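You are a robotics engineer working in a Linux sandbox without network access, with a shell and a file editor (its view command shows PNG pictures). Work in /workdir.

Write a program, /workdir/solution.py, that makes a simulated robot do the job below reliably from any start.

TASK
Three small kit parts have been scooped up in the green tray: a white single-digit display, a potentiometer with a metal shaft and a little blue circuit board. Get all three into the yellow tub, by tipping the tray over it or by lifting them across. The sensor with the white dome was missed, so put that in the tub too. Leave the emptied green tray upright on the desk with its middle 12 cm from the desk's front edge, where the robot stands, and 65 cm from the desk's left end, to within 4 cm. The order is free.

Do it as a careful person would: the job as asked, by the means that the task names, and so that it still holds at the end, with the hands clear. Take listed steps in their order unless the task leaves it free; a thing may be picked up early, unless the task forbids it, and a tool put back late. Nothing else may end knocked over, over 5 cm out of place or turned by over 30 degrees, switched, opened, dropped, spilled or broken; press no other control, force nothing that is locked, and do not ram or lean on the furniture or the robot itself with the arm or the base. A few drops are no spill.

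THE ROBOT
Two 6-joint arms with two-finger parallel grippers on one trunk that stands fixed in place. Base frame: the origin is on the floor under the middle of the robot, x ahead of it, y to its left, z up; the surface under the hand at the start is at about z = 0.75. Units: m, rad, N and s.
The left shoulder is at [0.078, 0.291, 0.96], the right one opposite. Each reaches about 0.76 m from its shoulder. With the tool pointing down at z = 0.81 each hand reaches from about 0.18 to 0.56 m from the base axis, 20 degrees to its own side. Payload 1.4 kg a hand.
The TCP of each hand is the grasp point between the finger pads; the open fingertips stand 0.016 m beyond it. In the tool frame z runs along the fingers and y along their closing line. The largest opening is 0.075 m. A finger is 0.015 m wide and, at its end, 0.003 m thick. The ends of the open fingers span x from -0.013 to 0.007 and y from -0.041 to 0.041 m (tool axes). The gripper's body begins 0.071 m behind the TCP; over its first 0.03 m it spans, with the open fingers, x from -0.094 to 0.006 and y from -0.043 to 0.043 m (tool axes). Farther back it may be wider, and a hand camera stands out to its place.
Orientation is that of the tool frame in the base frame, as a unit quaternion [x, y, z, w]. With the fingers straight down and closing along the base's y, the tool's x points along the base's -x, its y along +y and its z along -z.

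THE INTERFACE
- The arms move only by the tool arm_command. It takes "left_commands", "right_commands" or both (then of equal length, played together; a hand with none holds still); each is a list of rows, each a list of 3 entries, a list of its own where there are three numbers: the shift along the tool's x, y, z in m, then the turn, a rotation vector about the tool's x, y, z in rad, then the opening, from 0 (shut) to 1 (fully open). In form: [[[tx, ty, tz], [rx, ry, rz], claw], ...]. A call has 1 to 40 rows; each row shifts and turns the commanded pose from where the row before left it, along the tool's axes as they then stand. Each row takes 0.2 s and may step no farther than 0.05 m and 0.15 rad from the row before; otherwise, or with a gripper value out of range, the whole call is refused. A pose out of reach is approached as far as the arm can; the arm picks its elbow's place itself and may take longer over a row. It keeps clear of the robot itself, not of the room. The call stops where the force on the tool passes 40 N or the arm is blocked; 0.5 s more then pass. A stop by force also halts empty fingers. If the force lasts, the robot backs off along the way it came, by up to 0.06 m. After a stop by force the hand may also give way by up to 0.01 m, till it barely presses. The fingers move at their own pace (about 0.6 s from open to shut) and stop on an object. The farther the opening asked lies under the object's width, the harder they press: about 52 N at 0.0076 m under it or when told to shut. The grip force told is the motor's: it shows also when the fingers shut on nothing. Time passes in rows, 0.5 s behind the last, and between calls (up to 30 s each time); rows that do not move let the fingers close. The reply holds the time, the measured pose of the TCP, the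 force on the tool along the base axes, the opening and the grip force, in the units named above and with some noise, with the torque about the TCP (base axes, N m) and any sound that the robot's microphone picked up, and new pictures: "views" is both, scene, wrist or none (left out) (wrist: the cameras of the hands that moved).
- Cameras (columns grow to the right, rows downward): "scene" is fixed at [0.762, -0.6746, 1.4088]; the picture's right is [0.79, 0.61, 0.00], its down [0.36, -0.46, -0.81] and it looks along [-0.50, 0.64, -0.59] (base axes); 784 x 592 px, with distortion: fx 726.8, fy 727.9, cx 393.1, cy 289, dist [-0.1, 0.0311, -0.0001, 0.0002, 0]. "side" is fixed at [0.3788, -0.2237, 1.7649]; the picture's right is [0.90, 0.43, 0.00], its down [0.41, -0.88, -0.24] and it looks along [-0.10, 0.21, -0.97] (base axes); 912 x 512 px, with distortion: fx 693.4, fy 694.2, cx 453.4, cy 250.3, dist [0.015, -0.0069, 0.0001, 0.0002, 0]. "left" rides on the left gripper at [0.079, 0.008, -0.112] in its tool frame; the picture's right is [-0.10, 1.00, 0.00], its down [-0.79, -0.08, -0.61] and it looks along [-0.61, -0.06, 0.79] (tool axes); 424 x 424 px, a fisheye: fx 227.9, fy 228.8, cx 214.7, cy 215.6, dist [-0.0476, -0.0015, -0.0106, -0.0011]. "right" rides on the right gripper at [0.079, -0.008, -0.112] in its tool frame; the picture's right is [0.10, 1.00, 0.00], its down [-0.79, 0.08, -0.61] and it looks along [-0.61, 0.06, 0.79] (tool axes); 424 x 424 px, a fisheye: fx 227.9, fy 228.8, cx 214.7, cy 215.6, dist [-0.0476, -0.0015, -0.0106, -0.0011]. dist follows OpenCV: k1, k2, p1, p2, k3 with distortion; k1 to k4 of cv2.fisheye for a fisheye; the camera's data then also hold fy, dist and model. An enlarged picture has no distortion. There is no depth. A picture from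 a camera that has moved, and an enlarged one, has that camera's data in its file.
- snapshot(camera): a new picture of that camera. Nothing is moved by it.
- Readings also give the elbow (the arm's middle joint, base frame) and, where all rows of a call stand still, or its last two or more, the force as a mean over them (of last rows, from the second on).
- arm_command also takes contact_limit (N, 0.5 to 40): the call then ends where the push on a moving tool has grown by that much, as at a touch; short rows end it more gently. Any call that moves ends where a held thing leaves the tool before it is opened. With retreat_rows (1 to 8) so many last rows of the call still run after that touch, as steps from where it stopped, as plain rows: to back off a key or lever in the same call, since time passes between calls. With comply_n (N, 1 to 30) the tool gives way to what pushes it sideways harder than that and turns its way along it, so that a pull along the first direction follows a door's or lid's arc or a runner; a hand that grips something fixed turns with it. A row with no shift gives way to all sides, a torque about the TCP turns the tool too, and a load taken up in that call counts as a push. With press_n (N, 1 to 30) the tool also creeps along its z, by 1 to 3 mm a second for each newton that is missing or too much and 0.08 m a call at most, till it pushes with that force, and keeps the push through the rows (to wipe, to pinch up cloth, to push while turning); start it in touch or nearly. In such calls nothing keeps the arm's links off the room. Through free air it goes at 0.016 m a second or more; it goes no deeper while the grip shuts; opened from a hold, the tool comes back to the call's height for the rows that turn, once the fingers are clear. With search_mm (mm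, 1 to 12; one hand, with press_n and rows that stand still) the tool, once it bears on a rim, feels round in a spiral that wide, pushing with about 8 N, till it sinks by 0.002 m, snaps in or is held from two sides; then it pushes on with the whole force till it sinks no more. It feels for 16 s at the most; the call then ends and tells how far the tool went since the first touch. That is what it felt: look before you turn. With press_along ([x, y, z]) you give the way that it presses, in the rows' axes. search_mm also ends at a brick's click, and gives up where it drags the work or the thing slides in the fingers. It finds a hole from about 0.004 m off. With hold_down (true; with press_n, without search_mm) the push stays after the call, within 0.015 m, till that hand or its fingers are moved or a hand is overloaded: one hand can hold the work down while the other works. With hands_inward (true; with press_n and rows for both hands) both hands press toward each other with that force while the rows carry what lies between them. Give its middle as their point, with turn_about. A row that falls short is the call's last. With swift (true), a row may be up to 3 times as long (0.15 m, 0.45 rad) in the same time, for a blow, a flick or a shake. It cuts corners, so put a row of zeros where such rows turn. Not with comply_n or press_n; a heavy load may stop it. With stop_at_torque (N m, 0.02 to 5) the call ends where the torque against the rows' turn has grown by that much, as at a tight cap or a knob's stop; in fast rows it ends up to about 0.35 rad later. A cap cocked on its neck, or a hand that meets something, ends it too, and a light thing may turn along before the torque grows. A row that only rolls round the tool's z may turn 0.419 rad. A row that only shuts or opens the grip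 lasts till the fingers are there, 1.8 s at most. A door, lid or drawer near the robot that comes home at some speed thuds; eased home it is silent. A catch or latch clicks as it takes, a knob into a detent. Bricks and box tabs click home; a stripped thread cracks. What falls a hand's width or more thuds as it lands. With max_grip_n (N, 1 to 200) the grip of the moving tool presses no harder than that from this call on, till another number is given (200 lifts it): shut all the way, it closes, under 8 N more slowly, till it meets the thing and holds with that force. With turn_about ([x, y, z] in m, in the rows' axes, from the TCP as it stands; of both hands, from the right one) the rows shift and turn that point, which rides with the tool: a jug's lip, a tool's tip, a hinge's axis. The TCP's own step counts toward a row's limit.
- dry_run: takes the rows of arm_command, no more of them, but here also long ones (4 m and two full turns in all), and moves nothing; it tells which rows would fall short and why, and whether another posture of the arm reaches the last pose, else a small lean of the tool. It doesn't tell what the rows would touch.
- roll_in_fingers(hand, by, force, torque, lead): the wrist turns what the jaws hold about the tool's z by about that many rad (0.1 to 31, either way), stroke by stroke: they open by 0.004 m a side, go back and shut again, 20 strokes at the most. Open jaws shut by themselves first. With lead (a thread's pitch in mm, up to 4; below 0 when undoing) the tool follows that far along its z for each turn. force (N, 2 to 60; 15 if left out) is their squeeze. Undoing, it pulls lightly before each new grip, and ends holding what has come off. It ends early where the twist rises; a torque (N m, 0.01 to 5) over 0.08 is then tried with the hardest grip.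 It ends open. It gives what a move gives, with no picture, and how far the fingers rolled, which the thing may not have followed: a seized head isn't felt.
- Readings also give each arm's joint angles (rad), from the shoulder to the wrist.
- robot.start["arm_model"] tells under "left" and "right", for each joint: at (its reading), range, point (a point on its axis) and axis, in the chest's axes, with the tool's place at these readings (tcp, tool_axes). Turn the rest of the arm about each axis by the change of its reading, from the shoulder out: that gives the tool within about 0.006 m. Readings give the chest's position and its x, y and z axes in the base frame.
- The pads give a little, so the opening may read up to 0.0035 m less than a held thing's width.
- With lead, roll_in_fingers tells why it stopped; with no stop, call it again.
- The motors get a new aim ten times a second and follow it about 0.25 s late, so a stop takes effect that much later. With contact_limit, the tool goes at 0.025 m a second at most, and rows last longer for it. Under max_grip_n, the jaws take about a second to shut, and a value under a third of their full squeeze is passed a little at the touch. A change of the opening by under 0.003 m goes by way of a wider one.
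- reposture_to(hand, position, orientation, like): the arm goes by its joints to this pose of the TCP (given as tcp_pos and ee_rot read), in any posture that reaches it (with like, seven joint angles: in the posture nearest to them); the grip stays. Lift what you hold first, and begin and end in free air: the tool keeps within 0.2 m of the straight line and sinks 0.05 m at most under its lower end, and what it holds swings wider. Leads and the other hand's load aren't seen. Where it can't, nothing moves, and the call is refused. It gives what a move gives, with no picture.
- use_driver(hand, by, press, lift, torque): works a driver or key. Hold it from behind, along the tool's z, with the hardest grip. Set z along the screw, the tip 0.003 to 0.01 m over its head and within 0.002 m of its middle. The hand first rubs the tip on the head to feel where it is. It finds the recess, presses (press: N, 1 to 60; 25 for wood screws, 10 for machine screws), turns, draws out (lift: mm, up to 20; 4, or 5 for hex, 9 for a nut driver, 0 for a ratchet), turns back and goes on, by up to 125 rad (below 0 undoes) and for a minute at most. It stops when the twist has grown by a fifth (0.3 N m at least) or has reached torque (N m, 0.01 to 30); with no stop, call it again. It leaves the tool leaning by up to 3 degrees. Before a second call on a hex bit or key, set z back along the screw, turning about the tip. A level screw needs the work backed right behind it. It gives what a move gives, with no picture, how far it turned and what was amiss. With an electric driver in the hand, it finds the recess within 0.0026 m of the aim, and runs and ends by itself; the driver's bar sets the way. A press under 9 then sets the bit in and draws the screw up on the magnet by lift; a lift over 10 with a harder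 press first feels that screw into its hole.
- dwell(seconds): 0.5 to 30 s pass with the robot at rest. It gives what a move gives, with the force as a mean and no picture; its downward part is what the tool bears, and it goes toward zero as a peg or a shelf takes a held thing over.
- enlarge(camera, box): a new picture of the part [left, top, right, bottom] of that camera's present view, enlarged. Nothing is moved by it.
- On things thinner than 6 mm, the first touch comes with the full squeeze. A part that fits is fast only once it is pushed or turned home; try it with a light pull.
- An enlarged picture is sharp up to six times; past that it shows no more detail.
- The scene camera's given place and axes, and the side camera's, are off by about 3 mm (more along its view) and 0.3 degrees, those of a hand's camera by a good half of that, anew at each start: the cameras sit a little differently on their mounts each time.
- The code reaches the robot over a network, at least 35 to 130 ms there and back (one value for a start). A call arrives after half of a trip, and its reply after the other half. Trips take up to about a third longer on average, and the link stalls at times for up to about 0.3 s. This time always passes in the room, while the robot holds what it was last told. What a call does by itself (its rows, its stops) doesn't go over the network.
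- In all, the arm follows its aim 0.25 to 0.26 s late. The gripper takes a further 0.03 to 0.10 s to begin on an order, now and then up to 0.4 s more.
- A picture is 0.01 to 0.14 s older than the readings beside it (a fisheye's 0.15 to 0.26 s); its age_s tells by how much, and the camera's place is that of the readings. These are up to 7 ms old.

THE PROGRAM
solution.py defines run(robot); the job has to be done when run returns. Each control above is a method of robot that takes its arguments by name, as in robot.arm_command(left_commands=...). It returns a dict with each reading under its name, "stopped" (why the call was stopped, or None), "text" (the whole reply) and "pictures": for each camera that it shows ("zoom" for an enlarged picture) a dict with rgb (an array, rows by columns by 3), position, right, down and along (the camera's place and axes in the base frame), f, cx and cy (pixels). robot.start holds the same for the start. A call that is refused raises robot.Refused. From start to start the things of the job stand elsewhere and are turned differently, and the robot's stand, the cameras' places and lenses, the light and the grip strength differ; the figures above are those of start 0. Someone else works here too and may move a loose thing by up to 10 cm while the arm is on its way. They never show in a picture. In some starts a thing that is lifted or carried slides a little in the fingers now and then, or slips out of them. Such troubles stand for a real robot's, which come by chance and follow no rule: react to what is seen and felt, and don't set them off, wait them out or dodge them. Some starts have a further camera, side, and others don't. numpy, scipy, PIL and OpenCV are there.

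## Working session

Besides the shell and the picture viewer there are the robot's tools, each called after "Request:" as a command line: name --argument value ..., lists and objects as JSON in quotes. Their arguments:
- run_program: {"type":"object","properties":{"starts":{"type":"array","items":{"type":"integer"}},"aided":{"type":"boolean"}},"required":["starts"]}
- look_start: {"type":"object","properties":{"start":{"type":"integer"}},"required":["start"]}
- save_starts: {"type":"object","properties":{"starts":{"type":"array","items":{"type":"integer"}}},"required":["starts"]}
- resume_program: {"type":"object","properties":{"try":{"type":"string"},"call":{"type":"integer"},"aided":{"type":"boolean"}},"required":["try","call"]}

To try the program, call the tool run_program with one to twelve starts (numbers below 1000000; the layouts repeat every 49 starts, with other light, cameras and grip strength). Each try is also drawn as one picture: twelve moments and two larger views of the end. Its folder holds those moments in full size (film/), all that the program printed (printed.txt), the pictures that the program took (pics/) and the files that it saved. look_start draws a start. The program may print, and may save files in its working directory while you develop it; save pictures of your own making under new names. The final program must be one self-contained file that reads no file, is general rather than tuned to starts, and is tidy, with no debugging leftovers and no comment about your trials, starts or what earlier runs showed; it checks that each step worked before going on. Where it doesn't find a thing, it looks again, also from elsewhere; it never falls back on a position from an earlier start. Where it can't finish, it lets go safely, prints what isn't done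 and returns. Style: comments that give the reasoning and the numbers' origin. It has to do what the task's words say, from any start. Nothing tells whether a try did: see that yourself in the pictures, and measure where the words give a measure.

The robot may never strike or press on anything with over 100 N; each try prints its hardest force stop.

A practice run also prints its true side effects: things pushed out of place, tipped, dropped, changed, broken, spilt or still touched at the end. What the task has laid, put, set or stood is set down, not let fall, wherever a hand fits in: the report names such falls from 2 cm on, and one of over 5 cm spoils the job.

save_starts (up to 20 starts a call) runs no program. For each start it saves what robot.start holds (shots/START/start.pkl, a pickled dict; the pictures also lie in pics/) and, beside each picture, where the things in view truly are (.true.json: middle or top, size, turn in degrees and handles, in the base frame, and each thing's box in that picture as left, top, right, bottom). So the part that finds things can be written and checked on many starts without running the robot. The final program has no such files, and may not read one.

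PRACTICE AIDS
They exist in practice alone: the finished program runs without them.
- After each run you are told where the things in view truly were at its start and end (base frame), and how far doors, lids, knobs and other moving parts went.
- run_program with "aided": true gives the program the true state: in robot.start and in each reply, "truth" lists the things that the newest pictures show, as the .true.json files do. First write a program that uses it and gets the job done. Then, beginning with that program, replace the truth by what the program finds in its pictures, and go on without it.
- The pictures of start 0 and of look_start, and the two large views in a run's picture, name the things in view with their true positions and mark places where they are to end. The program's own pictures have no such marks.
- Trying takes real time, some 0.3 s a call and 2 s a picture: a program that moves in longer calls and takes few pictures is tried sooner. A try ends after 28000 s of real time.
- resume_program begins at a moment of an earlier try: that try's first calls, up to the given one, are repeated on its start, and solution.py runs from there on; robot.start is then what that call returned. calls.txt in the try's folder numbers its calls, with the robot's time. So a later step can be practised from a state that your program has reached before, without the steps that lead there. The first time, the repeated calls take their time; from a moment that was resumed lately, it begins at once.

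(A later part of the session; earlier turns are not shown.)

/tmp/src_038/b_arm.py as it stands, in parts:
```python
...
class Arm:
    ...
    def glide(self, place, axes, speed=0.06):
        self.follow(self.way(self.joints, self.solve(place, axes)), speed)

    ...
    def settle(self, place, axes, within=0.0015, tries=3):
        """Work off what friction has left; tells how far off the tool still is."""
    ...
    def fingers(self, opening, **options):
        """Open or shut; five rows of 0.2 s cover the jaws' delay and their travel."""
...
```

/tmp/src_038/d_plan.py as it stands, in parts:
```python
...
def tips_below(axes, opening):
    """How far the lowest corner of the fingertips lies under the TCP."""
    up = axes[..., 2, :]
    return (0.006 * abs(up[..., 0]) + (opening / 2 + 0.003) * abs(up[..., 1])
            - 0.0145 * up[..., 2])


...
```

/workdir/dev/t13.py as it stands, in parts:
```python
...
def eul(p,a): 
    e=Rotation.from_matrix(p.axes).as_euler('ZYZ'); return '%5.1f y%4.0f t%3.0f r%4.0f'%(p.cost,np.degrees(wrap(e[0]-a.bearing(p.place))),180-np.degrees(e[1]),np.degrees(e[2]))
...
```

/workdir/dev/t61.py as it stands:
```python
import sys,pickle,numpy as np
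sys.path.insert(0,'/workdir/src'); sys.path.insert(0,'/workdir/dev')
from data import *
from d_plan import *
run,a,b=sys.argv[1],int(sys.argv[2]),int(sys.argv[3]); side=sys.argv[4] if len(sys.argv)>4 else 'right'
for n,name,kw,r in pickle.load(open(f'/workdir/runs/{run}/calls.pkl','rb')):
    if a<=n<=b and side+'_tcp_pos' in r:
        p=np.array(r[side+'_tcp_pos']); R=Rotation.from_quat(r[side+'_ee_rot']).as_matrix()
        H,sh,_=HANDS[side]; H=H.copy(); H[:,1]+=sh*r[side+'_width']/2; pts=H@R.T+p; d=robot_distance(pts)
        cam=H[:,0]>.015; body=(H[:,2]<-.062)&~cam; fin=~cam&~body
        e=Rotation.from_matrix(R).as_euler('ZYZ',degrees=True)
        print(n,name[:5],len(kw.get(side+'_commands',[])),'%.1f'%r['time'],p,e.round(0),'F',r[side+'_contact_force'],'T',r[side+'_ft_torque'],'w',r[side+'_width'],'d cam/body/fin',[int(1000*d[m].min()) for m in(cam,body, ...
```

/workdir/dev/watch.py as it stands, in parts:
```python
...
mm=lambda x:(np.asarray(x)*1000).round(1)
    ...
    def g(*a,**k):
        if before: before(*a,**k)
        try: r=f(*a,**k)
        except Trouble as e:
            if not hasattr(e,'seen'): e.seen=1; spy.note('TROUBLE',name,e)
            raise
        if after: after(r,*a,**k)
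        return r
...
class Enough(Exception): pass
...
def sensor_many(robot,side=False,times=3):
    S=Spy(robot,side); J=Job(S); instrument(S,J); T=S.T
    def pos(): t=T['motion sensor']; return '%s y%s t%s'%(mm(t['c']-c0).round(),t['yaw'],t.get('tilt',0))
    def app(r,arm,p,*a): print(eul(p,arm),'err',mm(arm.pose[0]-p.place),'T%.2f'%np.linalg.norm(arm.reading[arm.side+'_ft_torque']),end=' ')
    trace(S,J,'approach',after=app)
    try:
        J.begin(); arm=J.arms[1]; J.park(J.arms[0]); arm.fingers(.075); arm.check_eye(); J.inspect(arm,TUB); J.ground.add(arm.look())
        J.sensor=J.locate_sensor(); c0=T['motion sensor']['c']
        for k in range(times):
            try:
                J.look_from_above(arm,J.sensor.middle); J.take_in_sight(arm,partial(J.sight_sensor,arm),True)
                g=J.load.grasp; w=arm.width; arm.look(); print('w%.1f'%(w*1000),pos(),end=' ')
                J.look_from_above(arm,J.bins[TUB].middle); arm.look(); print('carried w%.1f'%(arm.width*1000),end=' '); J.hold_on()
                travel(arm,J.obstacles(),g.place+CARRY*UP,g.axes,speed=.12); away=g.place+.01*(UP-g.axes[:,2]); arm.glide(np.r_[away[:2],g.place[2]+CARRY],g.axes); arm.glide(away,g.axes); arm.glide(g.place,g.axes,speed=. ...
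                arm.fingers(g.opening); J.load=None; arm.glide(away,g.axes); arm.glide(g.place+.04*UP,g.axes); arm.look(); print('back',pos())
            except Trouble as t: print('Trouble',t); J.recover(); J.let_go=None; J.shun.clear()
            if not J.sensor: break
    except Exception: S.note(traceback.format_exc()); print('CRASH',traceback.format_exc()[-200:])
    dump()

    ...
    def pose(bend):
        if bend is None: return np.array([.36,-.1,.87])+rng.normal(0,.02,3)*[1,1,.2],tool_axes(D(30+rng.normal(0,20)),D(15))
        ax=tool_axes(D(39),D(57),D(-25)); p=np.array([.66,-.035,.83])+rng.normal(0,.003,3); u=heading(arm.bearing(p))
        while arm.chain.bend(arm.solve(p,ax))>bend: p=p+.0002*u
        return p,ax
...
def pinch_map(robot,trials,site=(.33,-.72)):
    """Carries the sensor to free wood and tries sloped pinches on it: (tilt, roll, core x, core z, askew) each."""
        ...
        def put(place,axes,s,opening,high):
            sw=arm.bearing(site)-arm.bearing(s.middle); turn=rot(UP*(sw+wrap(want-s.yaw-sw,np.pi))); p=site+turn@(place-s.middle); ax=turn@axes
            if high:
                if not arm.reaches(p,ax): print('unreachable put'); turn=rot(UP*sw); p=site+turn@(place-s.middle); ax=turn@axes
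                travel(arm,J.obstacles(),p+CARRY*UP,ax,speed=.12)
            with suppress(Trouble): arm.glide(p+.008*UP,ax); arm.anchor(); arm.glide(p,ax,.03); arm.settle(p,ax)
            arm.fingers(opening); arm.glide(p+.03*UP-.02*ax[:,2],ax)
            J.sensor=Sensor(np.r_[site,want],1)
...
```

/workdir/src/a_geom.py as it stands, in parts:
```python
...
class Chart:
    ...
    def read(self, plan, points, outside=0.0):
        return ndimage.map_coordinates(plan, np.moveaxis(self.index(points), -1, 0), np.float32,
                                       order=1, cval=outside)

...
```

Request:
run_program --starts '[0]' --aided true

```text
start 0: the program ran to its end; ended at 184 s after 120 calls; force stops 0; side effects: none; picture: runs/040_start0/film.png
truly, at the start (base frame, m): motion sensor middle [0.619, -0.107, 0.764], turned -34.0 degrees; spent cell tub top [0.281, -0.13, 0.752], turned 21.0 degrees; motor driver board middle [0.437, 0.1, 0.76], turned -90.0 degrees; single-digit display middle [0.375, 0.097, 0.759], turned -90.0 degrees; potentiometer middle [0.406, 0.105, 0.762], turned -90.0 degrees; parts tray middle [0.392, 0.11, 0.763], turned 0.0 degrees; desk middle [0.65, -0.2, 0.375], turned -90.0 degrees; remote right key middle [0.515, -0.37, 0.759], slid to -0.0 (shut 0.0, open 0.0); remote three key middle [0.511, -0.352, 0.759], slid to -0.0 (shut 0.0, open 0.0); remote six key middle [0.509, -0.342, 0.759], slid to -0.0 (shut 0.0, open 0.0); remote nine key middle [0.506, -0.332, 0.759], slid to -0.0 (shut 0.0, open 0.0); remote hash key middle [0.504, -0.322, 0.759], slid to -0.0 (shut 0.0, open 0.0); remote up key middle [0.529, -0.378, 0.759], slid to -0.0 (shut 0.0, open 0.0); remote ok key middle [0.526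, -0.368, 0.759], slid to -0.0 (shut 0.0, open 0.0); remote down key middle [0.524, -0.359, 0.759], slid to -0.0 (shut 0.0, open 0.0); remote two key middle [0.521, -0.349, 0.759], slid to -0.0 (shut 0.0, open 0.0)
truly, at the end (base frame, m): motion sensor middle [0.37, -0.693, 0.761], turned 94.0 degrees; spent cell tub top [0.281, -0.13, 0.752], turned 21.0 degrees; motor driver board middle [0.437, 0.1, 0.76], turned -90.0 degrees; single-digit display middle [0.375, 0.097, 0.759], turned -90.0 degrees; potentiometer middle [0.406, 0.105, 0.762], turned -90.0 degrees; parts tray middle [0.392, 0.11, 0.763], turned 0.0 degrees; desk middle [0.65, -0.2, 0.375], turned -90.0 degrees; speed knob middle [0.495, -0.756, 0.782], turned to 0.0 degrees (shut 0.0, open 270.0); fan rig switch middle [0.499, -0.67, 0.779], slid to 0.0 (shut 0.0, open 0.008); fan rig middle [0.52, -0.71, 0.783], turned -90.0 degrees; cell tester middle [0.515, -0.84, 0.763], turned -90.0 degrees; tray of used cells middle [0.54, -0.935, 0.761], turned -90.0 degrees; fresh alkaline cell middle [0.558, -0.49, 0.761], turned -90.0 degrees; fresh alkaline cell middle [0.574, -0.49, 0.761], turned -90.0 degrees; fresh alkaline cell middle [0.592, -0.49, 0.761], turned -90.0 degrees; dimmer knob middle [0.654, -0.838, 0.782], turned to 0.0 degrees (shut 0.0, open 270.0)
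truly, parts that move: remote right key slides from 0 (shut) to 0 (open) mm: -0 at the start, -0 to -0 on the way, -0 at the end; remote three key slides from 0 (shut) to 0 (open) mm: -0 at the start, -0 to -0 on the way, -0 at the end; remote six key slides from 0 (shut) to 0 (open) mm: -0 at the start, -0 to -0 on the way, -0 at the end; remote nine key slides from 0 (shut) to 0 (open) mm: -0 at the start, -0 to -0 on the way, -0 at the end; remote hash key slides from 0 (shut) to 0 (open) mm: -0 at the start, -0 to -0 on the way, -0 at the end; remote up key slides from 0 (shut) to 0 (open) mm: -0 at the start, -0 to -0 on the way, -0 at the end; remote ok key slides from 0 (shut) to 0 (open) mm: -0 at the start, -0 to -0 on the way, -0 at the end; remote down key slides from 0 (shut) to 0 (open) mm: -0 at the start, -0 to -0 on the way, -0 at the end
  2.9 y  37 t 42 r  -0 [-3.7 -0.   8.7]
t57 r-25 a0 core 6,10 got 5.7,10.0 h1.6 w23.1 seen(0.41) [ 5.  -1.8 11.5] HELD w23.1 fwd 0 up -2 turn -2 tilt 4
t57 r-25 a0 core 4,12 got 3.9,11.6 h1.6 w24.6 seen(0.00) [ 3.7 -0.8 11.5] HELD w24.6 fwd 0 up -0 turn 0 tilt 1
t57 r-25 a0 core 7,12 got 7.0,12.0 h4.0 w23.4 seen(0.00) [ 6.9 -0.6 12.1] HELD w21.9 fwd -0 up -1 turn -1 tilt 5
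CRASH ck (most recent call last):
  File "/workdir/dev/watch.py", line 141, in pinch_map
    s=J.sight_sensor(arm); c0,y0,t0=true()
  File "/workdir/src/f_job.py", line 389, in sight_sensor
    raise Trouble('the sensor is not where it seemed to be')
b_arm.Trouble: the sensor is not where it seemed to be
```

```bash
cd /workdir/dev; tail -32 ../runs/040_start0/notes.txt | cut -c1-170; python t61.py 040_start0 106 120 | cut -c1-220
```

```text
 66.6 #36    MOVED motion sensor [ 0.619 -0.107  0.764] -> [ 0.622 -0.108  0.765] -35.0 1
 68.0 #37    MOVED motion sensor [ 0.622 -0.108  0.765] -> [ 0.615 -0.112  0.781] -34.0 1
 77.4 #39    MOVED motion sensor [ 0.614 -0.112  0.831] -> [ 0.337 -0.721  0.828] -132.0 4
102.8 #57    MOVED motion sensor [ 0.337 -0.725  0.762] -> [ 0.339 -0.728  0.763] -135.0 4
105.8 #59    MOVED motion sensor [ 0.338 -0.726  0.774] -> [ 0.32  -0.702  0.774] -135.0 4
107.5 #60    MOVED motion sensor [ 0.32  -0.702  0.774] -> [ 0.339 -0.725  0.773] -135.0 4
108.6 #62 t57 r-25 a0 core 6,10 got 5.7,10.0 h1.6 w23.1 seen(0.41) [ 5.  -1.8 11.5] HELD w23.1 fwd 0 up -2 turn -2 tilt 4
136.6 #83    MOVED motion sensor [ 0.34  -0.728  0.776] -> [ 0.322 -0.703  0.774] -134.0 1
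138.2 #84    MOVED motion sensor [ 0.322 -0.703  0.774] -> [ 0.34  -0.728  0.776] -134.0 1
139.2 #86 t57 r-25 a0 core 4,12 got 3.9,11.6 h1.6 w24.6 seen(0.00) [ 3.7 -0.8 11.5] HELD w24.6 fwd 0 up -0 turn 0 tilt 1
168.1 #107    MOVED motion sensor [ 0.338 -0.726  0.775] -> [ 0.32  -0.702  0.773] -132.0 5
169.6 #108    MOVED motion sensor [ 0.32  -0.702  0.773] -> [ 0.338 -0.727  0.776] -132.0 5
170.7 #110 t57 r-25 a0 core 7,12 got 7.0,12.0 h4.0 w23.4 seen(0.00) [ 6.9 -0.6 12.1] HELD w21.9 fwd -0 up -1 turn -1 tilt 5
177.9 #116    MOVED motion sensor [ 0.338 -0.728  0.763] -> [ 0.345 -0.721  0.766] -129.0 49
179.7 #117    MOVED motion sensor [ 0.345 -0.721  0.766] -> [ 0.367 -0.693  0.761] 92.0 151
182.4 #118    MOVED motion sensor [ 0.367 -0.693  0.761] -> [ 0.37  -0.693  0.761] 94.0 146
183.5 #120 Traceback (most recent call last):
  File "/workdir/dev/watch.py", line 141, in pinch_map
    s=J.sight_sensor(arm); c0,y0,t0=true()
  File "/workdir/src/f_job.py", line 389, in sight_sensor
    raise Trouble('the sensor is not where it seemed to be')
b_arm.Trouble: the sensor is not where it seemed to be

106 arm_c 3 166.5 [ 0.3345 -0.7214  0.7943] [-55. 121. -26.] F [0.6, -1.4, -2.6] T [-0.03, -0.04, 0.01] w 0.0219 d cam/body/fin [194, 239, 275] elb 2.15 None
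107 arm_c 5 168.1 [ 0.3175 -0.6966  0.793 ] [-56. 122. -26.] F [2.4, -4.2, -4.1] T [0.03, -0.02, -0.01] w 0.0219 d cam/body/fin [166, 209, 245] elb 2.286 None
108 arm_c 5 169.6 [ 0.3348 -0.722   0.7953] [-55. 121. -26.] F [-2.2, 3.0, 2.0] T [-0.04, -0.07, 0.01] w 0.0219 d cam/body/fin [195, 239, 275] elb 2.149 None
109 dwell 0 170.7 [ 0.3348 -0.7221  0.7954] [-55. 121. -26.] F [-2.5, 3.2, 1.8] T [-0.02, -0.07, -0.02] w 0.0219 d cam/body/fin [195, 239, 275] elb 2.149 None
111 arm_c 3 172.0 [ 0.334  -0.722   0.7912] [-57. 121. -26.] F [-1.8, 2.3, 2.4] T [0.03, 0.08, 0.03] w 0.0219 d cam/body/fin [192, 240, 276] elb 2.145 None
112 arm_c 3 173.2 [ 0.3344 -0.7214  0.7821] [-57. 122. -26.] F [-2.8, 2.5, 2.7] T [0.04, 0.09, 0.0] w 0.0219 d cam/body/fin [193, 240, 275] elb 2.14 None
113 arm_c 2 174.2 [ 0.335  -0.7232  0.782 ] [-57. 121. -26.] F [-0.1, 0.0, 3.8] T [0.14, 0.1, 0.02] w 0.0216 d cam/body/fin [194, 242, 277] elb 2.14 None
114 arm_c 2 175.1 [ 0.3349 -0.7232  0.7821] [-57. 121. -26.] F [1.1, -1.5, 1.9] T [0.03, 0.02, 0.05] w 0.0216 d cam/body/fin [194, 241, 277] elb 2.142 None
115 arm_c 2 176.1 [ 0.3348 -0.7228  0.7819] [-57. 121. -26.] F [-1.6, 1.1, 1.5] T [-0.01, -0.11, 0.02] w 0.0216 d cam/body/fin [194, 241, 277] elb 2.145 None
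116 arm_c 5 177.9 [ 0.333  -0.7201  0.7783] [-57. 122. -26.] F [0.3, -0.8, 1.3] T [-0.07, -0.06, -0.01] w 0.0348 d cam/body/fin [191, 238, 273] elb 2.145 None
117 arm_c 6 179.7 [ 0.3262 -0.7074  0.823 ] [-57. 121. -26.] F [0.4, -2.6, -3.7] T [-0.09, -0.06, 0.02] w 0.0348 d cam/body/fin [177, 224, 258] elb 2.218 None
118 arm_c 11 182.4 [ 0.3224 -0.7135  0.8618] [-53. 144.  -2.] F [-1.5, 3.6, -0.8] T [-0.05, 0.0, 0.0] w 0.0498 d cam/body/fin [182, 268, 284] elb 1.709 None
119 dwell 0 183.5 [ 0.3224 -0.7136  0.8619] [-53. 144.  -2.] F [-2.1, 4.4, -0.4] T [-0.06, 0.07, 0.01] w 0.0498 d cam/body/fin [182, 269, 284] elb 1.707 None
```

```bash
cd /workdir; python - <<'E'
s=open('dev/watch.py').read()
s=s.replace("""arm.glide(p,ax,.03); arm.settle(p,ax)
            arm.fingers(opening); arm.glide(p+.03*UP-.02*ax[:,2],ax)""","""arm.glide(p+.001*UP,ax,.03)
            arm.fingers(opening+.006); arm.glide(p+.003*UP-.02*ax[:,2],ax); arm.glide(p+.03*UP-.02*ax[:,2],ax)""")
open('dev/watch.py','w').write(s)
E
cat > solution.py <<'E'
import sys; sys.path.insert(0,'/workdir/dev')
import watch
T=[(59,-32,8.6,7,0),(59,-32,6,10,0),(57,-25,2,14,0),(59,-32,11,4.5,0),(59,-32,11,7,0),(59,-32,9,10,0),(59,-32,4,12.5,0),(59,-32,7,12.5,0),(59,-32,8,8,-10),(59,-32,8,8,10),(62,-40,9,8.5,0),(62,-40,12,5,0),(62,-40,6,12,0),(57,-25,0,16,0),(57,-25,5,15,0),(57,-25,10,12,0)]
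def run(robot): watch.pinch_map(robot,T)
E
```

```text
(no output)
```

Request:
run_program --starts '[0]' --aided true

```text
start 0: the program ran to its end; ended at 497 s after 327 calls; force stops 1, the hardest at 40 N; side effects: none; picture: runs/041_start0/film.png
truly, at the start (base frame, m): motion sensor middle [0.619, -0.107, 0.764], turned -34.0 degrees; spent cell tub top [0.281, -0.13, 0.752], turned 21.0 degrees; motor driver board middle [0.437, 0.1, 0.76], turned -90.0 degrees; single-digit display middle [0.375, 0.097, 0.759], turned -90.0 degrees; potentiometer middle [0.406, 0.105, 0.762], turned -90.0 degrees; parts tray middle [0.392, 0.11, 0.763], turned 0.0 degrees; desk middle [0.65, -0.2, 0.375], turned -90.0 degrees; remote right key middle [0.515, -0.37, 0.759], slid to -0.0 (shut 0.0, open 0.0); remote three key middle [0.511, -0.352, 0.759], slid to -0.0 (shut 0.0, open 0.0); remote six key middle [0.509, -0.342, 0.759], slid to -0.0 (shut 0.0, open 0.0); remote nine key middle [0.506, -0.332, 0.759], slid to -0.0 (shut 0.0, open 0.0); remote hash key middle [0.504, -0.322, 0.759], slid to -0.0 (shut 0.0, open 0.0); remote up key middle [0.529, -0.378, 0.759], slid to -0.0 (shut 0.0, open 0.0); remote ok key middle [0.526, -0.368, 0.759], slid to -0.0 (shut 0.0, open 0.0); remote down key middle [0.524, -0.359, 0.759], slid to -0.0 (shut 0.0, open 0.0); remote two key middle [0.521, -0.349, 0.759], slid to -0.0 (shut 0.0, open 0.0)
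truly, at the end (base frame, m): motion sensor middle [0.336, -0.721, 0.762], turned -133.0 degrees; spent cell tub top [0.281, -0.13, 0.752], turned 21.0 degrees; motor driver board middle [0.437, 0.1, 0.76], turned -90.0 degrees; single-digit display middle [0.375, 0.097, 0.759], turned -90.0 degrees; potentiometer middle [0.406, 0.105, 0.762], turned -90.0 degrees; parts tray middle [0.392, 0.11, 0.763], turned 0.0 degrees; desk middle [0.65, -0.2, 0.375], turned -90.0 degrees; speed knob middle [0.495, -0.756, 0.782], turned to 0.0 degrees (shut 0.0, open 270.0); fan rig switch middle [0.499, -0.67, 0.779], slid to 0.0 (shut 0.0, open 0.008); fan rig middle [0.52, -0.71, 0.783], turned -90.0 degrees; cell tester test button middle [0.478, -0.857, 0.773], slid to -0.0 (shut 0.0, open 0.002); contact leaf middle [0.502, -0.84, 0.77], slid to -0.0 (shut 0.0, open 0.003); cell tester middle [0.515, -0.84, 0.763], turned -90.0 degrees; tray of used cells middle [0.54, -0.935, 0.761], turned -90.0 degrees; fresh alkaline cell middle [0.558, -0.49, 0.761], turned -90.0 degrees; rechargeable cell middle [0.549, -0.935, 0.759], turned -90.0 degrees
truly, parts that move: remote right key slides from 0 (shut) to 0 (open) mm: -0 at the start, -0 to -0 on the way, -0 at the end; remote three key slides from 0 (shut) to 0 (open) mm: -0 at the start, -0 to -0 on the way, -0 at the end; remote six key slides from 0 (shut) to 0 (open) mm: -0 at the start, -0 to -0 on the way, -0 at the end; remote nine key slides from 0 (shut) to 0 (open) mm: -0 at the start, -0 to -0 on the way, -0 at the end; remote hash key slides from 0 (shut) to 0 (open) mm: -0 at the start, -0 to -0 on the way, -0 at the end; remote up key slides from 0 (shut) to 0 (open) mm: -0 at the start, -0 to -0 on the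 way, -0 at the end; remote ok key slides from 0 (shut) to 0 (open) mm: -0 at the start, -0 to -0 on the way, -0 at the end; remote down key slides from 0 (shut) to 0 (open) mm: -0 at the start, -0 to -0 on the way, -0 at the end
  2.9 y  37 t 42 r   0 [-3.7  0.   8.7]
t59 r-32 a0 core 8,7 got 9.2,6.3 h0.6 w21.9 seen(0.00) [ 8.7 -1.8  6.2] HELD w21.9 fwd -0 up -2 turn 3 tilt 5
t59 r-32 a0 core 6,10 got 6.5,9.7 h-0.1 w24.3 seen(0.00) [ 6.4 -0.9  9.7] HELD w23.1 fwd 0 up -1 turn -1 tilt 9
t57 r-25 a0 core 2,14 got 2.7,14.1 h1.6 w23.7 seen(0.39) [ 1.8 -1.4 14.6] HELD w23.1 fwd 0 up -1 turn 3 tilt 5
t59 r-32 a0 core 11,4 got 10.0,4.0 h0.9 w0.9 seen(0.00) [10.  -1.8  4. ] lost w0.9 fwd -13 up 0 turn -34 tilt 0
t59 r-32 a0 core 11,7 got 11.8,7.2 h2.4 w0.0 seen(0.00) [11.8 -1.7  7.2] lost w0.0 fwd -7 up 0 turn -33 tilt 0
unreachable put
t59 r-32 a0 core 9,10 got 8.3,9.8 h2.7 w24.0 seen(0.00) [ 8.2 -2.4  9.7] HELD w20.4 fwd 0 up -2 turn -6 tilt 11
t59 r-32 a0 core 4,12 got 4.4,11.7 h0.1 w24.3 seen(0.00) [ 4.3 -0.6 11.6] HELD w24.0 fwd -1 up 0 turn 1 tilt 8
t59 r-32 a0 core 7,12 got 6.4,12.1 h2.4 w20.7 seen(0.00) [ 6.4 -1.5 12. ] HELD w20.7 fwd 0 up -2 turn -6 tilt 9
t59 r-32 a-10 core 8,8 got 8.1,7.3 h0.3 w23.7 seen(0.27) [ 8.1 -2.   7.4] HELD w23.4 fwd -1 up 0 turn 1 tilt 2
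t59 r-32 a10 core 8,8 got 8.2,7.8 h0.3 w0.0 seen(0.64) [ 8.4 -1.4  7.2] lost w0.0 fwd -6 up 0 turn -16 tilt 0
t62 r-40 a0 core 9,8 got 11.1,7.5 h-1.1 w0.0 seen(0.00) [11.1 -2.3  7.5] lost w0.0 fwd -7 up 0 turn -25 tilt 0
CRASH e 196, in _send
    raise Trouble(f"the {self.side} arm was stopped: {self.reading['stopped']}")
b_arm.Trouble: the right arm was stopped: stopped in row 4 (right hand): the force on the tool passed its limit at 40 N (the readings are from after the stop); the commanded pose is now the measured one
```

```bash
cd /workdir; python - <<'E'
s=open('dev/watch.py').read()
s=s.replace("""print(eul(p,arm),'err',mm(arm.pose[0]-p.place),'T%.2f'%np.linalg.norm(arm.reading[arm.side+'_ft_torque']),end=' ')""","""print(eul(p,arm),'core',mm((J.sensor.core-p.place)@p.axes),'got',mm((J.sensor.core-arm.pose[0])@arm.pose[1]),'h%.1f'%((arm.pose[0][2]-tips_below(arm.pose[1],p.opening)-J.sensor.floor)*1000),end=' ')""")
s=s.replace("""arm.glide(g.place,g.axes,speed=.03); arm.settle(g.place,g.axes)
                arm.fingers(g.opening)""","""arm.glide(g.place+.001*UP,g.axes,speed=.03)
                arm.fingers(g.opening+.002)""")
open('dev/watch.py','w').write(s)
E
cat > solution.py <<'E'
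import sys; sys.path.insert(0,'/workdir/dev')
import watch
def run(robot): watch.sensor_many(robot,True,2)
E
```

```text
(no output)
```

Request:
run_program --starts '[988,1003,1005,991,1006]' --aided true

```text
start 988: the program ran to its end; ended at 127 s after 74 calls; force stops 0; side effects: none; picture: runs/042_start988/film.png
truly, at the start (base frame, m): motion sensor middle [0.719, -0.007, 0.764], turned -34.0 degrees; spent cell tub top [0.374, 0.068, 0.752], turned 136.0 degrees; motor driver board middle [0.537, 0.2, 0.76], turned -90.0 degrees; single-digit display middle [0.475, 0.197, 0.759], turned -90.0 degrees; potentiometer middle [0.506, 0.205, 0.762], turned -90.0 degrees; parts tray middle [0.493, 0.21, 0.763], turned 0.0 degrees; desk middle [0.75, -0.1, 0.375], turned -90.0 degrees; spent cell tub middle [0.374, 0.068, 0.775], turned 136.0 degrees; fan rig switch middle [0.599, -0.57, 0.779], slid to 0.0 (shut 0.0, open 0.008); remote right key middle [0.615, -0.27, 0.759], slid to -0.0 (shut 0.0, open 0.0); remote three key middle [0.611, -0.252, 0.759], slid to -0.0 (shut 0.0, open 0.0); remote six key middle [0.609, -0.242, 0.759], slid to -0.0 (shut 0.0, open 0.0); remote nine key middle [0.606, -0.232, 0.759], slid to -0.0 (shut 0.0, open 0.0); remote up key middle [0.629, -0.278, 0.759], slid to -0.0 (shut 0.0, open 0.0); remote ok key middle [0.626, -0.268, 0.759], slid to -0.0 (shut 0.0, open 0.0); remote hash key middle [0.604, -0.223, 0.759], slid to -0.0 (shut 0.0, open 0.0)
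truly, at the end (base frame, m): motion sensor middle [0.725, -0.011, 0.764], turned -35.0 degrees; spent cell tub top [0.374, 0.068, 0.752], turned 136.0 degrees; motor driver board middle [0.537, 0.2, 0.76], turned -90.0 degrees; single-digit display middle [0.475, 0.197, 0.759], turned -90.0 degrees; potentiometer middle [0.506, 0.205, 0.762], turned -90.0 degrees; parts tray middle [0.493, 0.21, 0.763], turned 0.0 degrees; desk middle [0.75, -0.1, 0.375], turned -90.0 degrees; contact spring middle [0.759, -0.027, 0.761], slid to -0.0 (shut 0.0, open 0.008); contact spring middle [0.773, -0.054, 0.761], slid to -0.0 (shut 0.0, open 0.008); black battery lead middle [0.737, -0.08, 0.755]; jumper wire middle [0.726, 0.054, 0.756], turned 0.0 degrees; contact spring middle [0.787, 0.005, 0.761], slid to -0.0 (shut 0.0, open 0.008); red battery lead middle [0.741, -0.082, 0.755]; battery holder middle [0.787, -0.038, 0.76], turned 28.0 degrees; ultrasonic sensor middle [0.646, -0.059, 0.759], turned -103.0 degrees; humidity sensor middle [0.748, -0.095, 0.755], turned 3.0 degrees
truly, parts that move: fan rig switch slides from 0 (shut) to 8 (open) mm: 0 at the start, 0 to 0 on the way, 0 at the end; remote right key slides from 0 (shut) to 0 (open) mm: -0 at the start, -0 to -0 on the way, -0 at the end; remote three key slides from 0 (shut) to 0 (open) mm: -0 at the start, -0 to -0 on the way, -0 at the end; remote six key slides from 0 (shut) to 0 (open) mm: -0 at the start, -0 to -0 on the way, -0 at the end; remote nine key slides from 0 (shut) to 0 (open) mm: -0 at the start, -0 to -0 on the way, -0 at the end; remote up key slides from 0 (shut) to 0 (open) mm: -0 at the start, -0 to -0 on the way, -0 at the end; remote ok key slides from 0 (shut) to 0 (open) mm: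 -0 at the start, -0 to -0 on the way, -0 at the end; remote hash key slides from 0 (shut) to 0 (open) mm: -0 at the start, -0 to -0 on the way, -0 at the end
 28.1 y  15 t 59 r -30 core [ 5.4 -1.7 10.9] got [ 5.9 -0.5 10.3] h0.9 w26.0 [-4. -5. 73.] y-36.0 t0 carried w26.0 back [ 1. -2.  0.] y-36.0 t0
 27.6 y  13 t 58 r -29 core [ 5.3 -1.6 10.8] got [ 5.4 -0.6 10.1] h0.9 w25.7 [-4. -6. 72.] y-35.0 t0 carried w25.7 back [ 6. -4.  0.] y-35.0 t0

start 1003: the program ran to its end; ended at 116 s after 68 calls; force stops 0; side effects: none; picture: runs/042_start1003/film.png
truly, at the start (base frame, m): motion sensor middle [0.719, -0.007, 0.764], turned -34.0 degrees; spent cell tub top [0.344, 0.012, 0.752], turned -16.0 degrees; motor driver board middle [0.537, 0.2, 0.76], turned -90.0 degrees; single-digit display middle [0.475, 0.197, 0.759], turned -90.0 degrees; potentiometer middle [0.506, 0.205, 0.762], turned -90.0 degrees; parts tray middle [0.493, 0.21, 0.763], turned 0.0 degrees; desk middle [0.75, -0.1, 0.375], turned -90.0 degrees; spent cell tub middle [0.344, 0.012, 0.775], turned -16.0 degrees; fan rig switch middle [0.599, -0.57, 0.779], slid to 0.0 (shut 0.0, open 0.008); remote right key middle [0.615, -0.27, 0.759], slid to -0.0 (shut 0.0, open 0.0); remote three key middle [0.611, -0.252, 0.759], slid to -0.0 (shut 0.0, open 0.0); remote six key middle [0.609, -0.242, 0.759], slid to -0.0 (shut 0.0, open 0.0); remote nine key middle [0.606, -0.232, 0.759], slid to -0.0 (shut 0.0, open 0.0); remote hash key middle [0.604, -0.223, 0.759], slid to -0.0 (shut 0.0, open 0.0); remote down key middle [0.624, -0.259, 0.759], slid to -0.0 (shut 0.0, open 0.0); remote two key middle [0.621, -0.25, 0.759], slid to -0.0 (shut 0.0, open 0.0)
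truly, at the end (base frame, m): motion sensor middle [0.738, 0.0, 0.764], turned -7.0 degrees; spent cell tub top [0.344, 0.012, 0.752], turned -16.0 degrees; motor driver board middle [0.537, 0.2, 0.76], turned -90.0 degrees; single-digit display middle [0.475, 0.197, 0.759], turned -90.0 degrees; potentiometer middle [0.506, 0.205, 0.762], turned -90.0 degrees; parts tray middle [0.493, 0.21, 0.763], turned 0.0 degrees; desk middle [0.75, -0.1, 0.375], turned -90.0 degrees; fan rig switch middle [0.599, -0.57, 0.779], slid to 0.0 (shut 0.0, open 0.008); speed knob middle [0.595, -0.656, 0.782], turned to 0.0 degrees (shut 0.0, open 270.0)
truly, parts that move: fan rig switch slides from 0 (shut) to 8 (open) mm: 0 at the start, 0 to 0 on the way, 0 at the end; remote right key slides from 0 (shut) to 0 (open) mm: -0 at the start, -0 to -0 on the way, -0 at the end; remote three key slides from 0 (shut) to 0 (open) mm: -0 at the start, -0 to -0 on the way, -0 at the end; remote six key slides from 0 (shut) to 0 (open) mm: -0 at the start, -0 to -0 on the way, -0 at the end; remote nine key slides from 0 (shut) to 0 (open) mm: -0 at the start, -0 to -0 on the way, -0 at the end; remote hash key slides from 0 (shut) to 0 (open) mm: -0 at the start, -0 to -0 on the way, -0 at the end; remote down key slides from 0 (shut) to 0 (open) mm: -0 at the start, -0 to -0 on the way, -0 at the end; remote two key slides from 0 (shut) to 0 (open) mm: -0 at the start, -0 to -0 on the way, -0 at the end
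 21.1 y  15 t 57 r -29 core [ 4.9 -1.6 10.5] got [ 4.8 -0.9 10.2] h0.7 w26.1 [-4. -6. 66.] y-34.0 t0 carried w26.1 back [ 2. -4.  0.] y-34.0 t0
 22.1 y  15 t 57 r -28 core [ 5.1 -1.6 10.6] got [ 4.3 -1.1 11.2] h0.5 Trouble the fingers caught nothing

start 1005: the program ran to its end; ended at 127 s after 73 calls; force stops 0; side effects: none; picture: runs/042_start1005/film.png
truly, at the start (base frame, m): motion sensor middle [0.719, -0.007, 0.764], turned -34.0 degrees; spent cell tub top [0.453, -0.044, 0.752], turned -51.0 degrees; motor driver board middle [0.537, 0.2, 0.76], turned -90.0 degrees; single-digit display middle [0.475, 0.197, 0.759], turned -90.0 degrees; potentiometer middle [0.506, 0.205, 0.762], turned -90.0 degrees; parts tray middle [0.493, 0.21, 0.763], turned 0.0 degrees; desk middle [0.75, -0.1, 0.375], turned -90.0 degrees; remote right key middle [0.615, -0.27, 0.759], slid to -0.0 (shut 0.0, open 0.0); remote three key middle [0.611, -0.252, 0.759], slid to -0.0 (shut 0.0, open 0.0); remote six key middle [0.609, -0.242, 0.759], slid to -0.0 (shut 0.0, open 0.0); remote nine key middle [0.606, -0.232, 0.759], slid to -0.0 (shut 0.0, open 0.0); remote up key middle [0.629, -0.278, 0.759], slid to -0.0 (shut 0.0, open 0.0); remote ok key middle [0.626, -0.268, 0.759], slid to -0.0 (shut 0.0, open 0.0); remote hash key middle [0.604, -0.223, 0.759], slid to -0.0 (shut 0.0, open 0.0); remote down key middle [0.624, -0.259, 0.759], slid to -0.0 (shut 0.0, open 0.0); remote two key middle [0.621, -0.25, 0.759], slid to -0.0 (shut 0.0, open 0.0)
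truly, at the end (base frame, m): motion sensor middle [0.725, -0.01, 0.764], turned -29.0 degrees; spent cell tub top [0.453, -0.044, 0.752], turned -51.0 degrees; motor driver board middle [0.537, 0.2, 0.76], turned -90.0 degrees; single-digit display middle [0.475, 0.197, 0.759], turned -90.0 degrees; potentiometer middle [0.506, 0.205, 0.762], turned -90.0 degrees; parts tray middle [0.493, 0.21, 0.763], turned 0.0 degrees; desk middle [0.75, -0.1, 0.375], turned -90.0 degrees; contact spring middle [0.759, -0.027, 0.761], slid to -0.0 (shut 0.0, open 0.008); contact spring middle [0.773, -0.054, 0.761], slid to -0.0 (shut 0.0, open 0.008); jumper wire middle [0.726, 0.054, 0.756], turned 0.0 degrees; contact spring middle [0.787, 0.005, 0.761], slid to -0.0 (shut 0.0, open 0.008); black battery lead middle [0.737, -0.08, 0.755]; red battery lead middle [0.741, -0.082, 0.755]; battery holder middle [0.787, -0.038, 0.76], turned 28.0 degrees; contact spring middle [0.801, -0.022, 0.761], slid to -0.0 (shut 0.0, open 0.008); sealed controller board pack middle [0.636, -0.01, 0.76], turned 0.0 degrees
truly, parts that move: remote right key slides from 0 (shut) to 0 (open) mm: -0 at the start, -0 to -0 on the way, -0 at the end; remote three key slides from 0 (shut) to 0 (open) mm: -0 at the start, -0 to -0 on the way, -0 at the end; remote six key slides from 0 (shut) to 0 (open) mm: -0 at the start, -0 to -0 on the way, -0 at the end; remote nine key slides from 0 (shut) to 0 (open) mm: -0 at the start, -0 to -0 on the way, -0 at the end; remote up key slides from 0 (shut) to 0 (open) mm: -0 at the start, -0 to -0 on the way, -0 at the end; remote ok key slides from 0 (shut) to 0 (open) mm: -0 at the start, -0 to -0 on the way, -0 at the end; remote hash key slides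 from 0 (shut) to 0 (open) mm: -0 at the start, -0 to -0 on the way, -0 at the end; remote down key slides from 0 (shut) to 0 (open) mm: -0 at the start, -0 to -0 on the way, -0 at the end
 19.8 y  17 t 57 r -25 core [ 5.  -1.4 10.6] got [ 4.8 -1.3 10.4] h1.3 w24.7 [-4. -2. 68.] y-35.0 t5 carried w24.7 back [ 4. -2.  0.] y-35.0 t0
 22.0 y  16 t 57 r -27 core [ 5.1 -1.5 10.6] got [ 5.5 -0.5 11. ] h1.7 w26.1 [ 1. -4. 75.] y-29.0 t0 carried w26.1 back [ 6. -3.  0.] y-29.0 t0

start 991: the program ran to its end; ended at 128 s after 76 calls; force stops 0; side effects: none; picture: runs/042_start991/film.png
truly, at the start (base frame, m): motion sensor middle [0.719, -0.007, 0.764], turned -34.0 degrees; spent cell tub top [0.439, 0.088, 0.752], turned -102.0 degrees; motor driver board middle [0.537, 0.2, 0.76], turned -90.0 degrees; single-digit display middle [0.475, 0.197, 0.759], turned -90.0 degrees; potentiometer middle [0.506, 0.205, 0.762], turned -90.0 degrees; parts tray middle [0.493, 0.21, 0.763], turned 0.0 degrees; desk middle [0.75, -0.1, 0.375], turned -90.0 degrees; spent cell tub middle [0.439, 0.088, 0.775], turned -102.0 degrees; potentiometer shaft middle [0.518, 0.2, 0.762], turned to 0.0 degrees (shut 0.0, open 300.0); fan rig switch middle [0.599, -0.57, 0.779], slid to 0.0 (shut 0.0, open 0.008); remote right key middle [0.615, -0.27, 0.759], slid to -0.0 (shut 0.0, open 0.0); remote three key middle [0.611, -0.252, 0.759], slid to -0.0 (shut 0.0, open 0.0); remote six key middle [0.609, -0.242, 0.759], slid to -0.0 (shut 0.0, open 0.0); remote nine key middle [0.606, -0.232, 0.759], slid to -0.0 (shut 0.0, open 0.0); remote up key middle [0.629, -0.278, 0.759], slid to -0.0 (shut 0.0, open 0.0); remote ok key middle [0.626, -0.268, 0.759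], slid to -0.0 (shut 0.0, open 0.0)
truly, at the end (base frame, m): motion sensor middle [0.728, -0.008, 0.764], turned -25.0 degrees; spent cell tub top [0.439, 0.088, 0.752], turned -102.0 degrees; motor driver board middle [0.537, 0.2, 0.76], turned -90.0 degrees; single-digit display middle [0.475, 0.197, 0.759], turned -90.0 degrees; potentiometer middle [0.506, 0.205, 0.762], turned -90.0 degrees; parts tray middle [0.493, 0.21, 0.763], turned 0.0 degrees; desk middle [0.75, -0.1, 0.375], turned -90.0 degrees; contact spring middle [0.76, -0.026, 0.761], slid to -0.0 (shut 0.0, open 0.008); contact spring middle [0.773, -0.053, 0.761], slid to -0.0 (shut 0.0, open 0.008); jumper wire middle [0.726, 0.054, 0.756], turned 0.0 degrees; black battery lead middle [0.739, -0.079, 0.755]; contact spring middle [0.788, 0.005, 0.761], slid to -0.0 (shut 0.0, open 0.008); red battery lead middle [0.742, -0.081, 0.755]; battery holder middle [0.788, -0.037, 0.76], turned 27.0 degrees; contact spring middle [0.802, -0.022, 0.761], slid to -0.0 (shut 0.0, open 0.008); humidity sensor middle [0.748, -0.095, 0.755], turned 3.0 degrees
truly, parts that move: potentiometer shaft turns from 0 (shut) to 300 (open) degrees: 0 at the start, 0 to 0 on the way, 0 at the end; fan rig switch slides from 0 (shut) to 8 (open) mm: 0 at the start, 0 to 0 on the way, 0 at the end; remote right key slides from 0 (shut) to 0 (open) mm: -0 at the start, -0 to -0 on the way, -0 at the end; remote three key slides from 0 (shut) to 0 (open) mm: -0 at the start, -0 to -0 on the way, -0 at the end; remote six key slides from 0 (shut) to 0 (open) mm: -0 at the start, -0 to -0 on the way, -0 at the end; remote nine key slides from 0 (shut) to 0 (open) mm: -0 at the start, -0 to -0 on the way, -0 at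 the end; remote up key slides from 0 (shut) to 0 (open) mm: -0 at the start, -0 to -0 on the way, -0 at the end; remote ok key slides from 0 (shut) to 0 (open) mm: -0 at the start, -0 to -0 on the way, -0 at the end
 25.0 y  15 t 58 r -29 core [ 5.1 -1.6 10.6] got [ 3.7 -2.1 10.3] h-0.4 w26.0 [-5. -4. 75.] y-35.0 t0 carried w26.0 back [ 5. -1.  0.] y-34.0 t0
 28.5 y  15 t 59 r -31 core [ 5.5 -1.7 11. ] got [ 5.8 -1.4  9.8] h0.7 w25.0 [ 2. -2. 74.] y-28.0 t8 carried w25.0 back [ 9. -1.  0.] y-25.0 t0

start 1006: the program ran to its end; ended at 127 s after 73 calls; force stops 0; side effects: none; picture: runs/042_start1006/film.png
truly, at the start (base frame, m): motion sensor middle [0.719, -0.057, 0.764], turned -34.0 degrees; spent cell tub top [0.468, -0.116, 0.752], turned 48.0 degrees; motor driver board middle [0.537, 0.15, 0.76], turned -90.0 degrees; single-digit display middle [0.475, 0.147, 0.759], turned -90.0 degrees; potentiometer middle [0.506, 0.155, 0.762], turned -90.0 degrees; parts tray middle [0.492, 0.16, 0.763], turned 0.0 degrees; desk middle [0.75, -0.15, 0.375], turned -90.0 degrees; remote right key middle [0.615, -0.32, 0.759], slid to -0.0 (shut 0.0, open 0.0); remote three key middle [0.611, -0.302, 0.759], slid to -0.0 (shut 0.0, open 0.0); remote six key middle [0.609, -0.292, 0.759], slid to -0.0 (shut 0.0, open 0.0); remote nine key middle [0.606, -0.282, 0.759], slid to -0.0 (shut 0.0, open 0.0); remote hash key middle [0.604, -0.273, 0.759], slid to -0.0 (shut 0.0, open 0.0); spent cell tub middle [0.468, -0.116, 0.775], turned 48.0 degrees; fan rig switch middle [0.599, -0.62, 0.779], slid to 0.0 (shut 0.0, open 0.008); remote up key middle [0.628, -0.328, 0.759], slid to -0.0 (shut 0.0, open 0.0); remote ok key middle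 [0.626, -0.318, 0.759], slid to -0.0 (shut 0.0, open 0.0)
truly, at the end (base frame, m): motion sensor middle [0.733, -0.054, 0.763], turned 63.0 degrees; spent cell tub top [0.468, -0.116, 0.752], turned 48.0 degrees; motor driver board middle [0.537, 0.15, 0.76], turned -90.0 degrees; single-digit display middle [0.475, 0.147, 0.759], turned -90.0 degrees; potentiometer middle [0.506, 0.155, 0.762], turned -90.0 degrees; parts tray middle [0.492, 0.16, 0.763], turned 0.0 degrees; desk middle [0.75, -0.15, 0.375], turned -90.0 degrees; fan rig switch middle [0.599, -0.62, 0.779], slid to 0.0 (shut 0.0, open 0.008)
truly, parts that move: remote right key slides from 0 (shut) to 0 (open) mm: -0 at the start, -0 to -0 on the way, -0 at the end; remote three key slides from 0 (shut) to 0 (open) mm: -0 at the start, -0 to -0 on the way, -0 at the end; remote six key slides from 0 (shut) to 0 (open) mm: -0 at the start, -0 to -0 on the way, -0 at the end; remote nine key slides from 0 (shut) to 0 (open) mm: -0 at the start, -0 to -0 on the way, -0 at the end; remote hash key slides from 0 (shut) to 0 (open) mm: -0 at the start, -0 to -0 on the way, -0 at the end; fan rig switch slides from 0 (shut) to 8 (open) mm: 0 at the start, 0 to 0 on the way, 0 at the end; remote up key slides from 0 (shut) to 0 (open) mm: -0 at the start, -0 to -0 on the way, -0 at the end; remote ok key slides from 0 (shut) to 0 (open) mm: -0 at the start, -0 to -0 on the way, -0 at the end
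 18.5 y  26 t 56 r -22 core [ 4.6 -1.1 10.1] got [ 4.7 -0.8 10.7] h2.4 w24.8 [-2. -4. 74.] y-34.0 t2 carried w24.1 back [ 4. -4.  0.] y-32.0 t0
 19.4 y  26 t 57 r -23 core [ 4.8 -1.2 10.3] got [ 4.7 -0.5 10.3] h2.1 w24.8 [ 4.  0. 71.] y-22.0 t9 carried w24.8 Trouble the right arm was stopped: stopped in row 16 (right hand): the held thing left the tool; the commanded pose is now the measured one
```

```bash
cd /workdir/dev; cut -c1-170 ../runs/042_start1003/notes.txt; grep -h sharp ../runs/042*/notes.txt | awk '{print $4}' | tr '\n' ' '; python t61.py 042_start1003 50 68 | cut -c1-200
```

```text
  6.4 #6 survey [-4.7 -2.7] 0.1 [-4.2 -2.6] 0.6
 10.5 #7   fingers 0.075 0.0751
 11.5 #9   eye right True [ 1.7 -0.4  1.1]
 18.1 #12 inspect right yellow tub [-4.2 -2.4] 0.4 [ 0.3  0.1  0.1  0.5  1.6 -2.6] [-1. -0. -1.]
 25.3 #19 survey [-4.7 -2.7] 0.1 [-4.1 -2.6] 0.6
 25.3 #20   fit_sensor [ 0.716  -0.011   0.7621] 0.87
 42.7 #23   fit_sensor [ 0.7156 -0.01    0.7621] 0.82
 42.7 #23   sharp 0.61 [ 0.7173 -0.0092  0.7648] 145.8
 42.7 #23 sight 0.82 [ 0.7164 -0.0097  0.7628] 146.0
 48.2 #26   fit_sensor [ 0.7164 -0.0097  0.7628] 0.47
 48.2 #26   sharp 0.54 [ 0.7167 -0.0144  0.7617] 145.3
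 48.2 #26 sight 0.47 [ 0.7167 -0.0122  0.7619] 145.0
 54.5 #30 approach right 0.8  21.1 y  15 t 57 r -29 o 35.6 err [ 0.7 -0.3  0. ] bend 0.35
 57.0 #31    MOVED motion sensor [ 0.72  -0.008  0.764] -> [ 0.724 -0.01   0.764] -34.0 0
 57.0 #31   fingers 0.0 0.0261
 58.4 #32    MOVED motion sensor [ 0.724 -0.01   0.764] -> [ 0.715 -0.013  0.779] -34.0 1
 65.3 #36    MOVED motion sensor [ 0.715 -0.013  0.83 ] -> [0.368 0.035 0.881] -61.0 54
 70.9 #39    MOVED motion sensor [0.368 0.035 0.881] -> [ 0.722 -0.003  0.834] -33.0 0
 72.2 #40    MOVED motion sensor [ 0.722 -0.003  0.834] -> [ 0.712 -0.013  0.834] -33.0 1
 75.5 #42    MOVED motion sensor [ 0.713 -0.013  0.779] -> [ 0.721 -0.011  0.765] -34.0 0
 77.1 #43   fingers 0.0376 0.0382
 85.5 #50   fit_sensor [ 0.7167 -0.0122  0.7619] 0.82
 85.5 #50   sharp 0.62 [ 0.7171 -0.0122  0.7635] 145.9
 85.5 #50 sight 0.82 [ 0.7169 -0.0122  0.7631] 146.0
 91.3 #53   fit_sensor [ 0.7169 -0.0122  0.7631] 0.45
 91.3 #53   sharp 0.50 [ 0.7186 -0.0157  0.7616] 145.8
 91.3 #53 sight 0.45 [ 0.7183 -0.0148  0.7618] 146.0
 98.7 #58    MOVED motion sensor [ 0.721 -0.011  0.764] -> [ 0.724 -0.011  0.764] -28.0 0
 99.7 #59 approach right 1.0  22.1 y  15 t 57 r -28 o 38.4 err [-0.1 -1.  -0. ] bend 0.35
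102.0 #60    MOVED motion sensor [ 0.724 -0.011  0.764] -> [ 0.735 -0.001  0.765] -3.0 7
102.0 #60    TEXT stopped in row 5 (right hand): the held thing left the tool; the commanded pose is now the measured one ['stopped in row 5 (right hand): the held thing 
103.6 #61    MOVED motion sensor [ 0.735 -0.001  0.765] -> [0.738 0.    0.764] -7.0 0
103.6 #61   fingers 0.0 0.0
103.6 #61 == recover
105.3 #62   fingers 0.02 0.02
113.3 #68 survey [-4.7 -2.7] 0.1 [-4.1 -2.6] 0.6
0.61 0.54 0.62 0.50 0.64 0.58 0.68 0.60 0.76 0.45 0.76 0.42 0.63 0.54 0.67 0.46 0.70 0.47 0.63 0.48 51 arm_c 12 90.2 [ 0.6968 -0.0198  0.8149] [ 40. 122. -26.] F [4.3, 3.3, -0.1] T [-0.1, 0.1, -0.03] w 0.036 d cam/body/fin [429, 428, 454] elb 0.84 None
52 dwell 0 91.3 [ 0.697  -0.02    0.8147] [ 40. 122. -26.] F [-4.4, -1.4, 1.6] T [-0.01, 0.01, -0.02] w 0.0358 d cam/body/fin [430, 428, 454] elb 0.84 None
54 arm_c 5 94.2 [ 0.6996 -0.0242  0.7906] [ 40. 121. -24.] F [-3.5, -0.3, 1.8] T [-0.02, 0.06, -0.03] w 0.0346 d cam/body/fin [430, 431, 457] elb 0.84 None
55 arm_c 2 95.2 [ 0.6996 -0.0253  0.7862] [ 40. 122. -24.] F [-7.0, -3.3, 1.5] T [-0.05, 0.03, -0.03] w 0.0346 d cam/body/fin [431, 431, 458] elb 0.836 None
56 arm_c 2 96.2 [ 0.7026 -0.0254  0.7891] [ 40. 121. -25.] F [-15.5, -4.7, 3.9] T [0.07, -0.05, -0.04] w 0.0346 d cam/body/fin [434, 433, 460] elb 0.829 None
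57 arm_c 2 97.2 [ 0.701  -0.0225  0.7894] [ 40. 121. -25.] F [-1.8, -1.2, 1.9] T [0.01, -0.03, 0.0] w 0.0346 d cam/body/fin [433, 432, 459] elb 0.829 None
58 arm_c 5 98.7 [ 0.7129 -0.0167  0.7816] [ 40. 121. -25.] F [-9.1, -4.5, 1.7] T [0.02, -0.12, 0.03] w 0.0346 d cam/body/fin [444, 444, 471] elb 0.613 None
59 arm_c 2 99.7 [ 0.712  -0.0162  0.7794] [ 40. 121. -25.] F [-8.6, -3.2, 2.2] T [0.05, -0.08, -0.02] w 0.0346 d cam/body/fin [444, 443, 470] elb 0.592 None
60 arm_c 5 102.0 [ 0.7127 -0.0158  0.7804] [ 40. 121. -25.] F [-14.5, -7.1, 1.9] T [0.03, -0.17, 0.02] w 0.0065 d cam/body/fin [444, 444, 481] elb 0.593 stopped in row 5 (right hand): the held 
61 arm_c 5 103.6 [ 0.7156 -0.0163  0.7861] [ 39. 121. -25.] F [-5.9, -2.8, 0.4] T [0.0, -0.04, -0.06] w 0.0 d cam/body/fin [447, 446, 486] elb 0.581 None
62 arm_c 5 105.3 [ 0.7155 -0.016   0.7866] [ 39. 121. -25.] F [-5.9, -2.8, 0.3] T [0.01, -0.04, 0.03] w 0.02 d cam/body/fin [446, 446, 479] elb 0.579 None
63 arm_c 7 107.3 [ 0.716  -0.018   0.8434] [ 39. 120. -25.] F [-3.5, -0.8, -1.8] T [0.04, -0.07, 0.06] w 0.02 d cam/body/fin [446, 446, 479] elb 0.579 None
64 arm_c 27 113.3 [ 0.229  -0.4939  0.9626] [-46. 158.   7.] F [1.7, -0.9, 0.0] T [-0.09, 0.03, -0.03] w 0.02 d cam/body/fin [67, 162, 125] elb 2.105 None
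```

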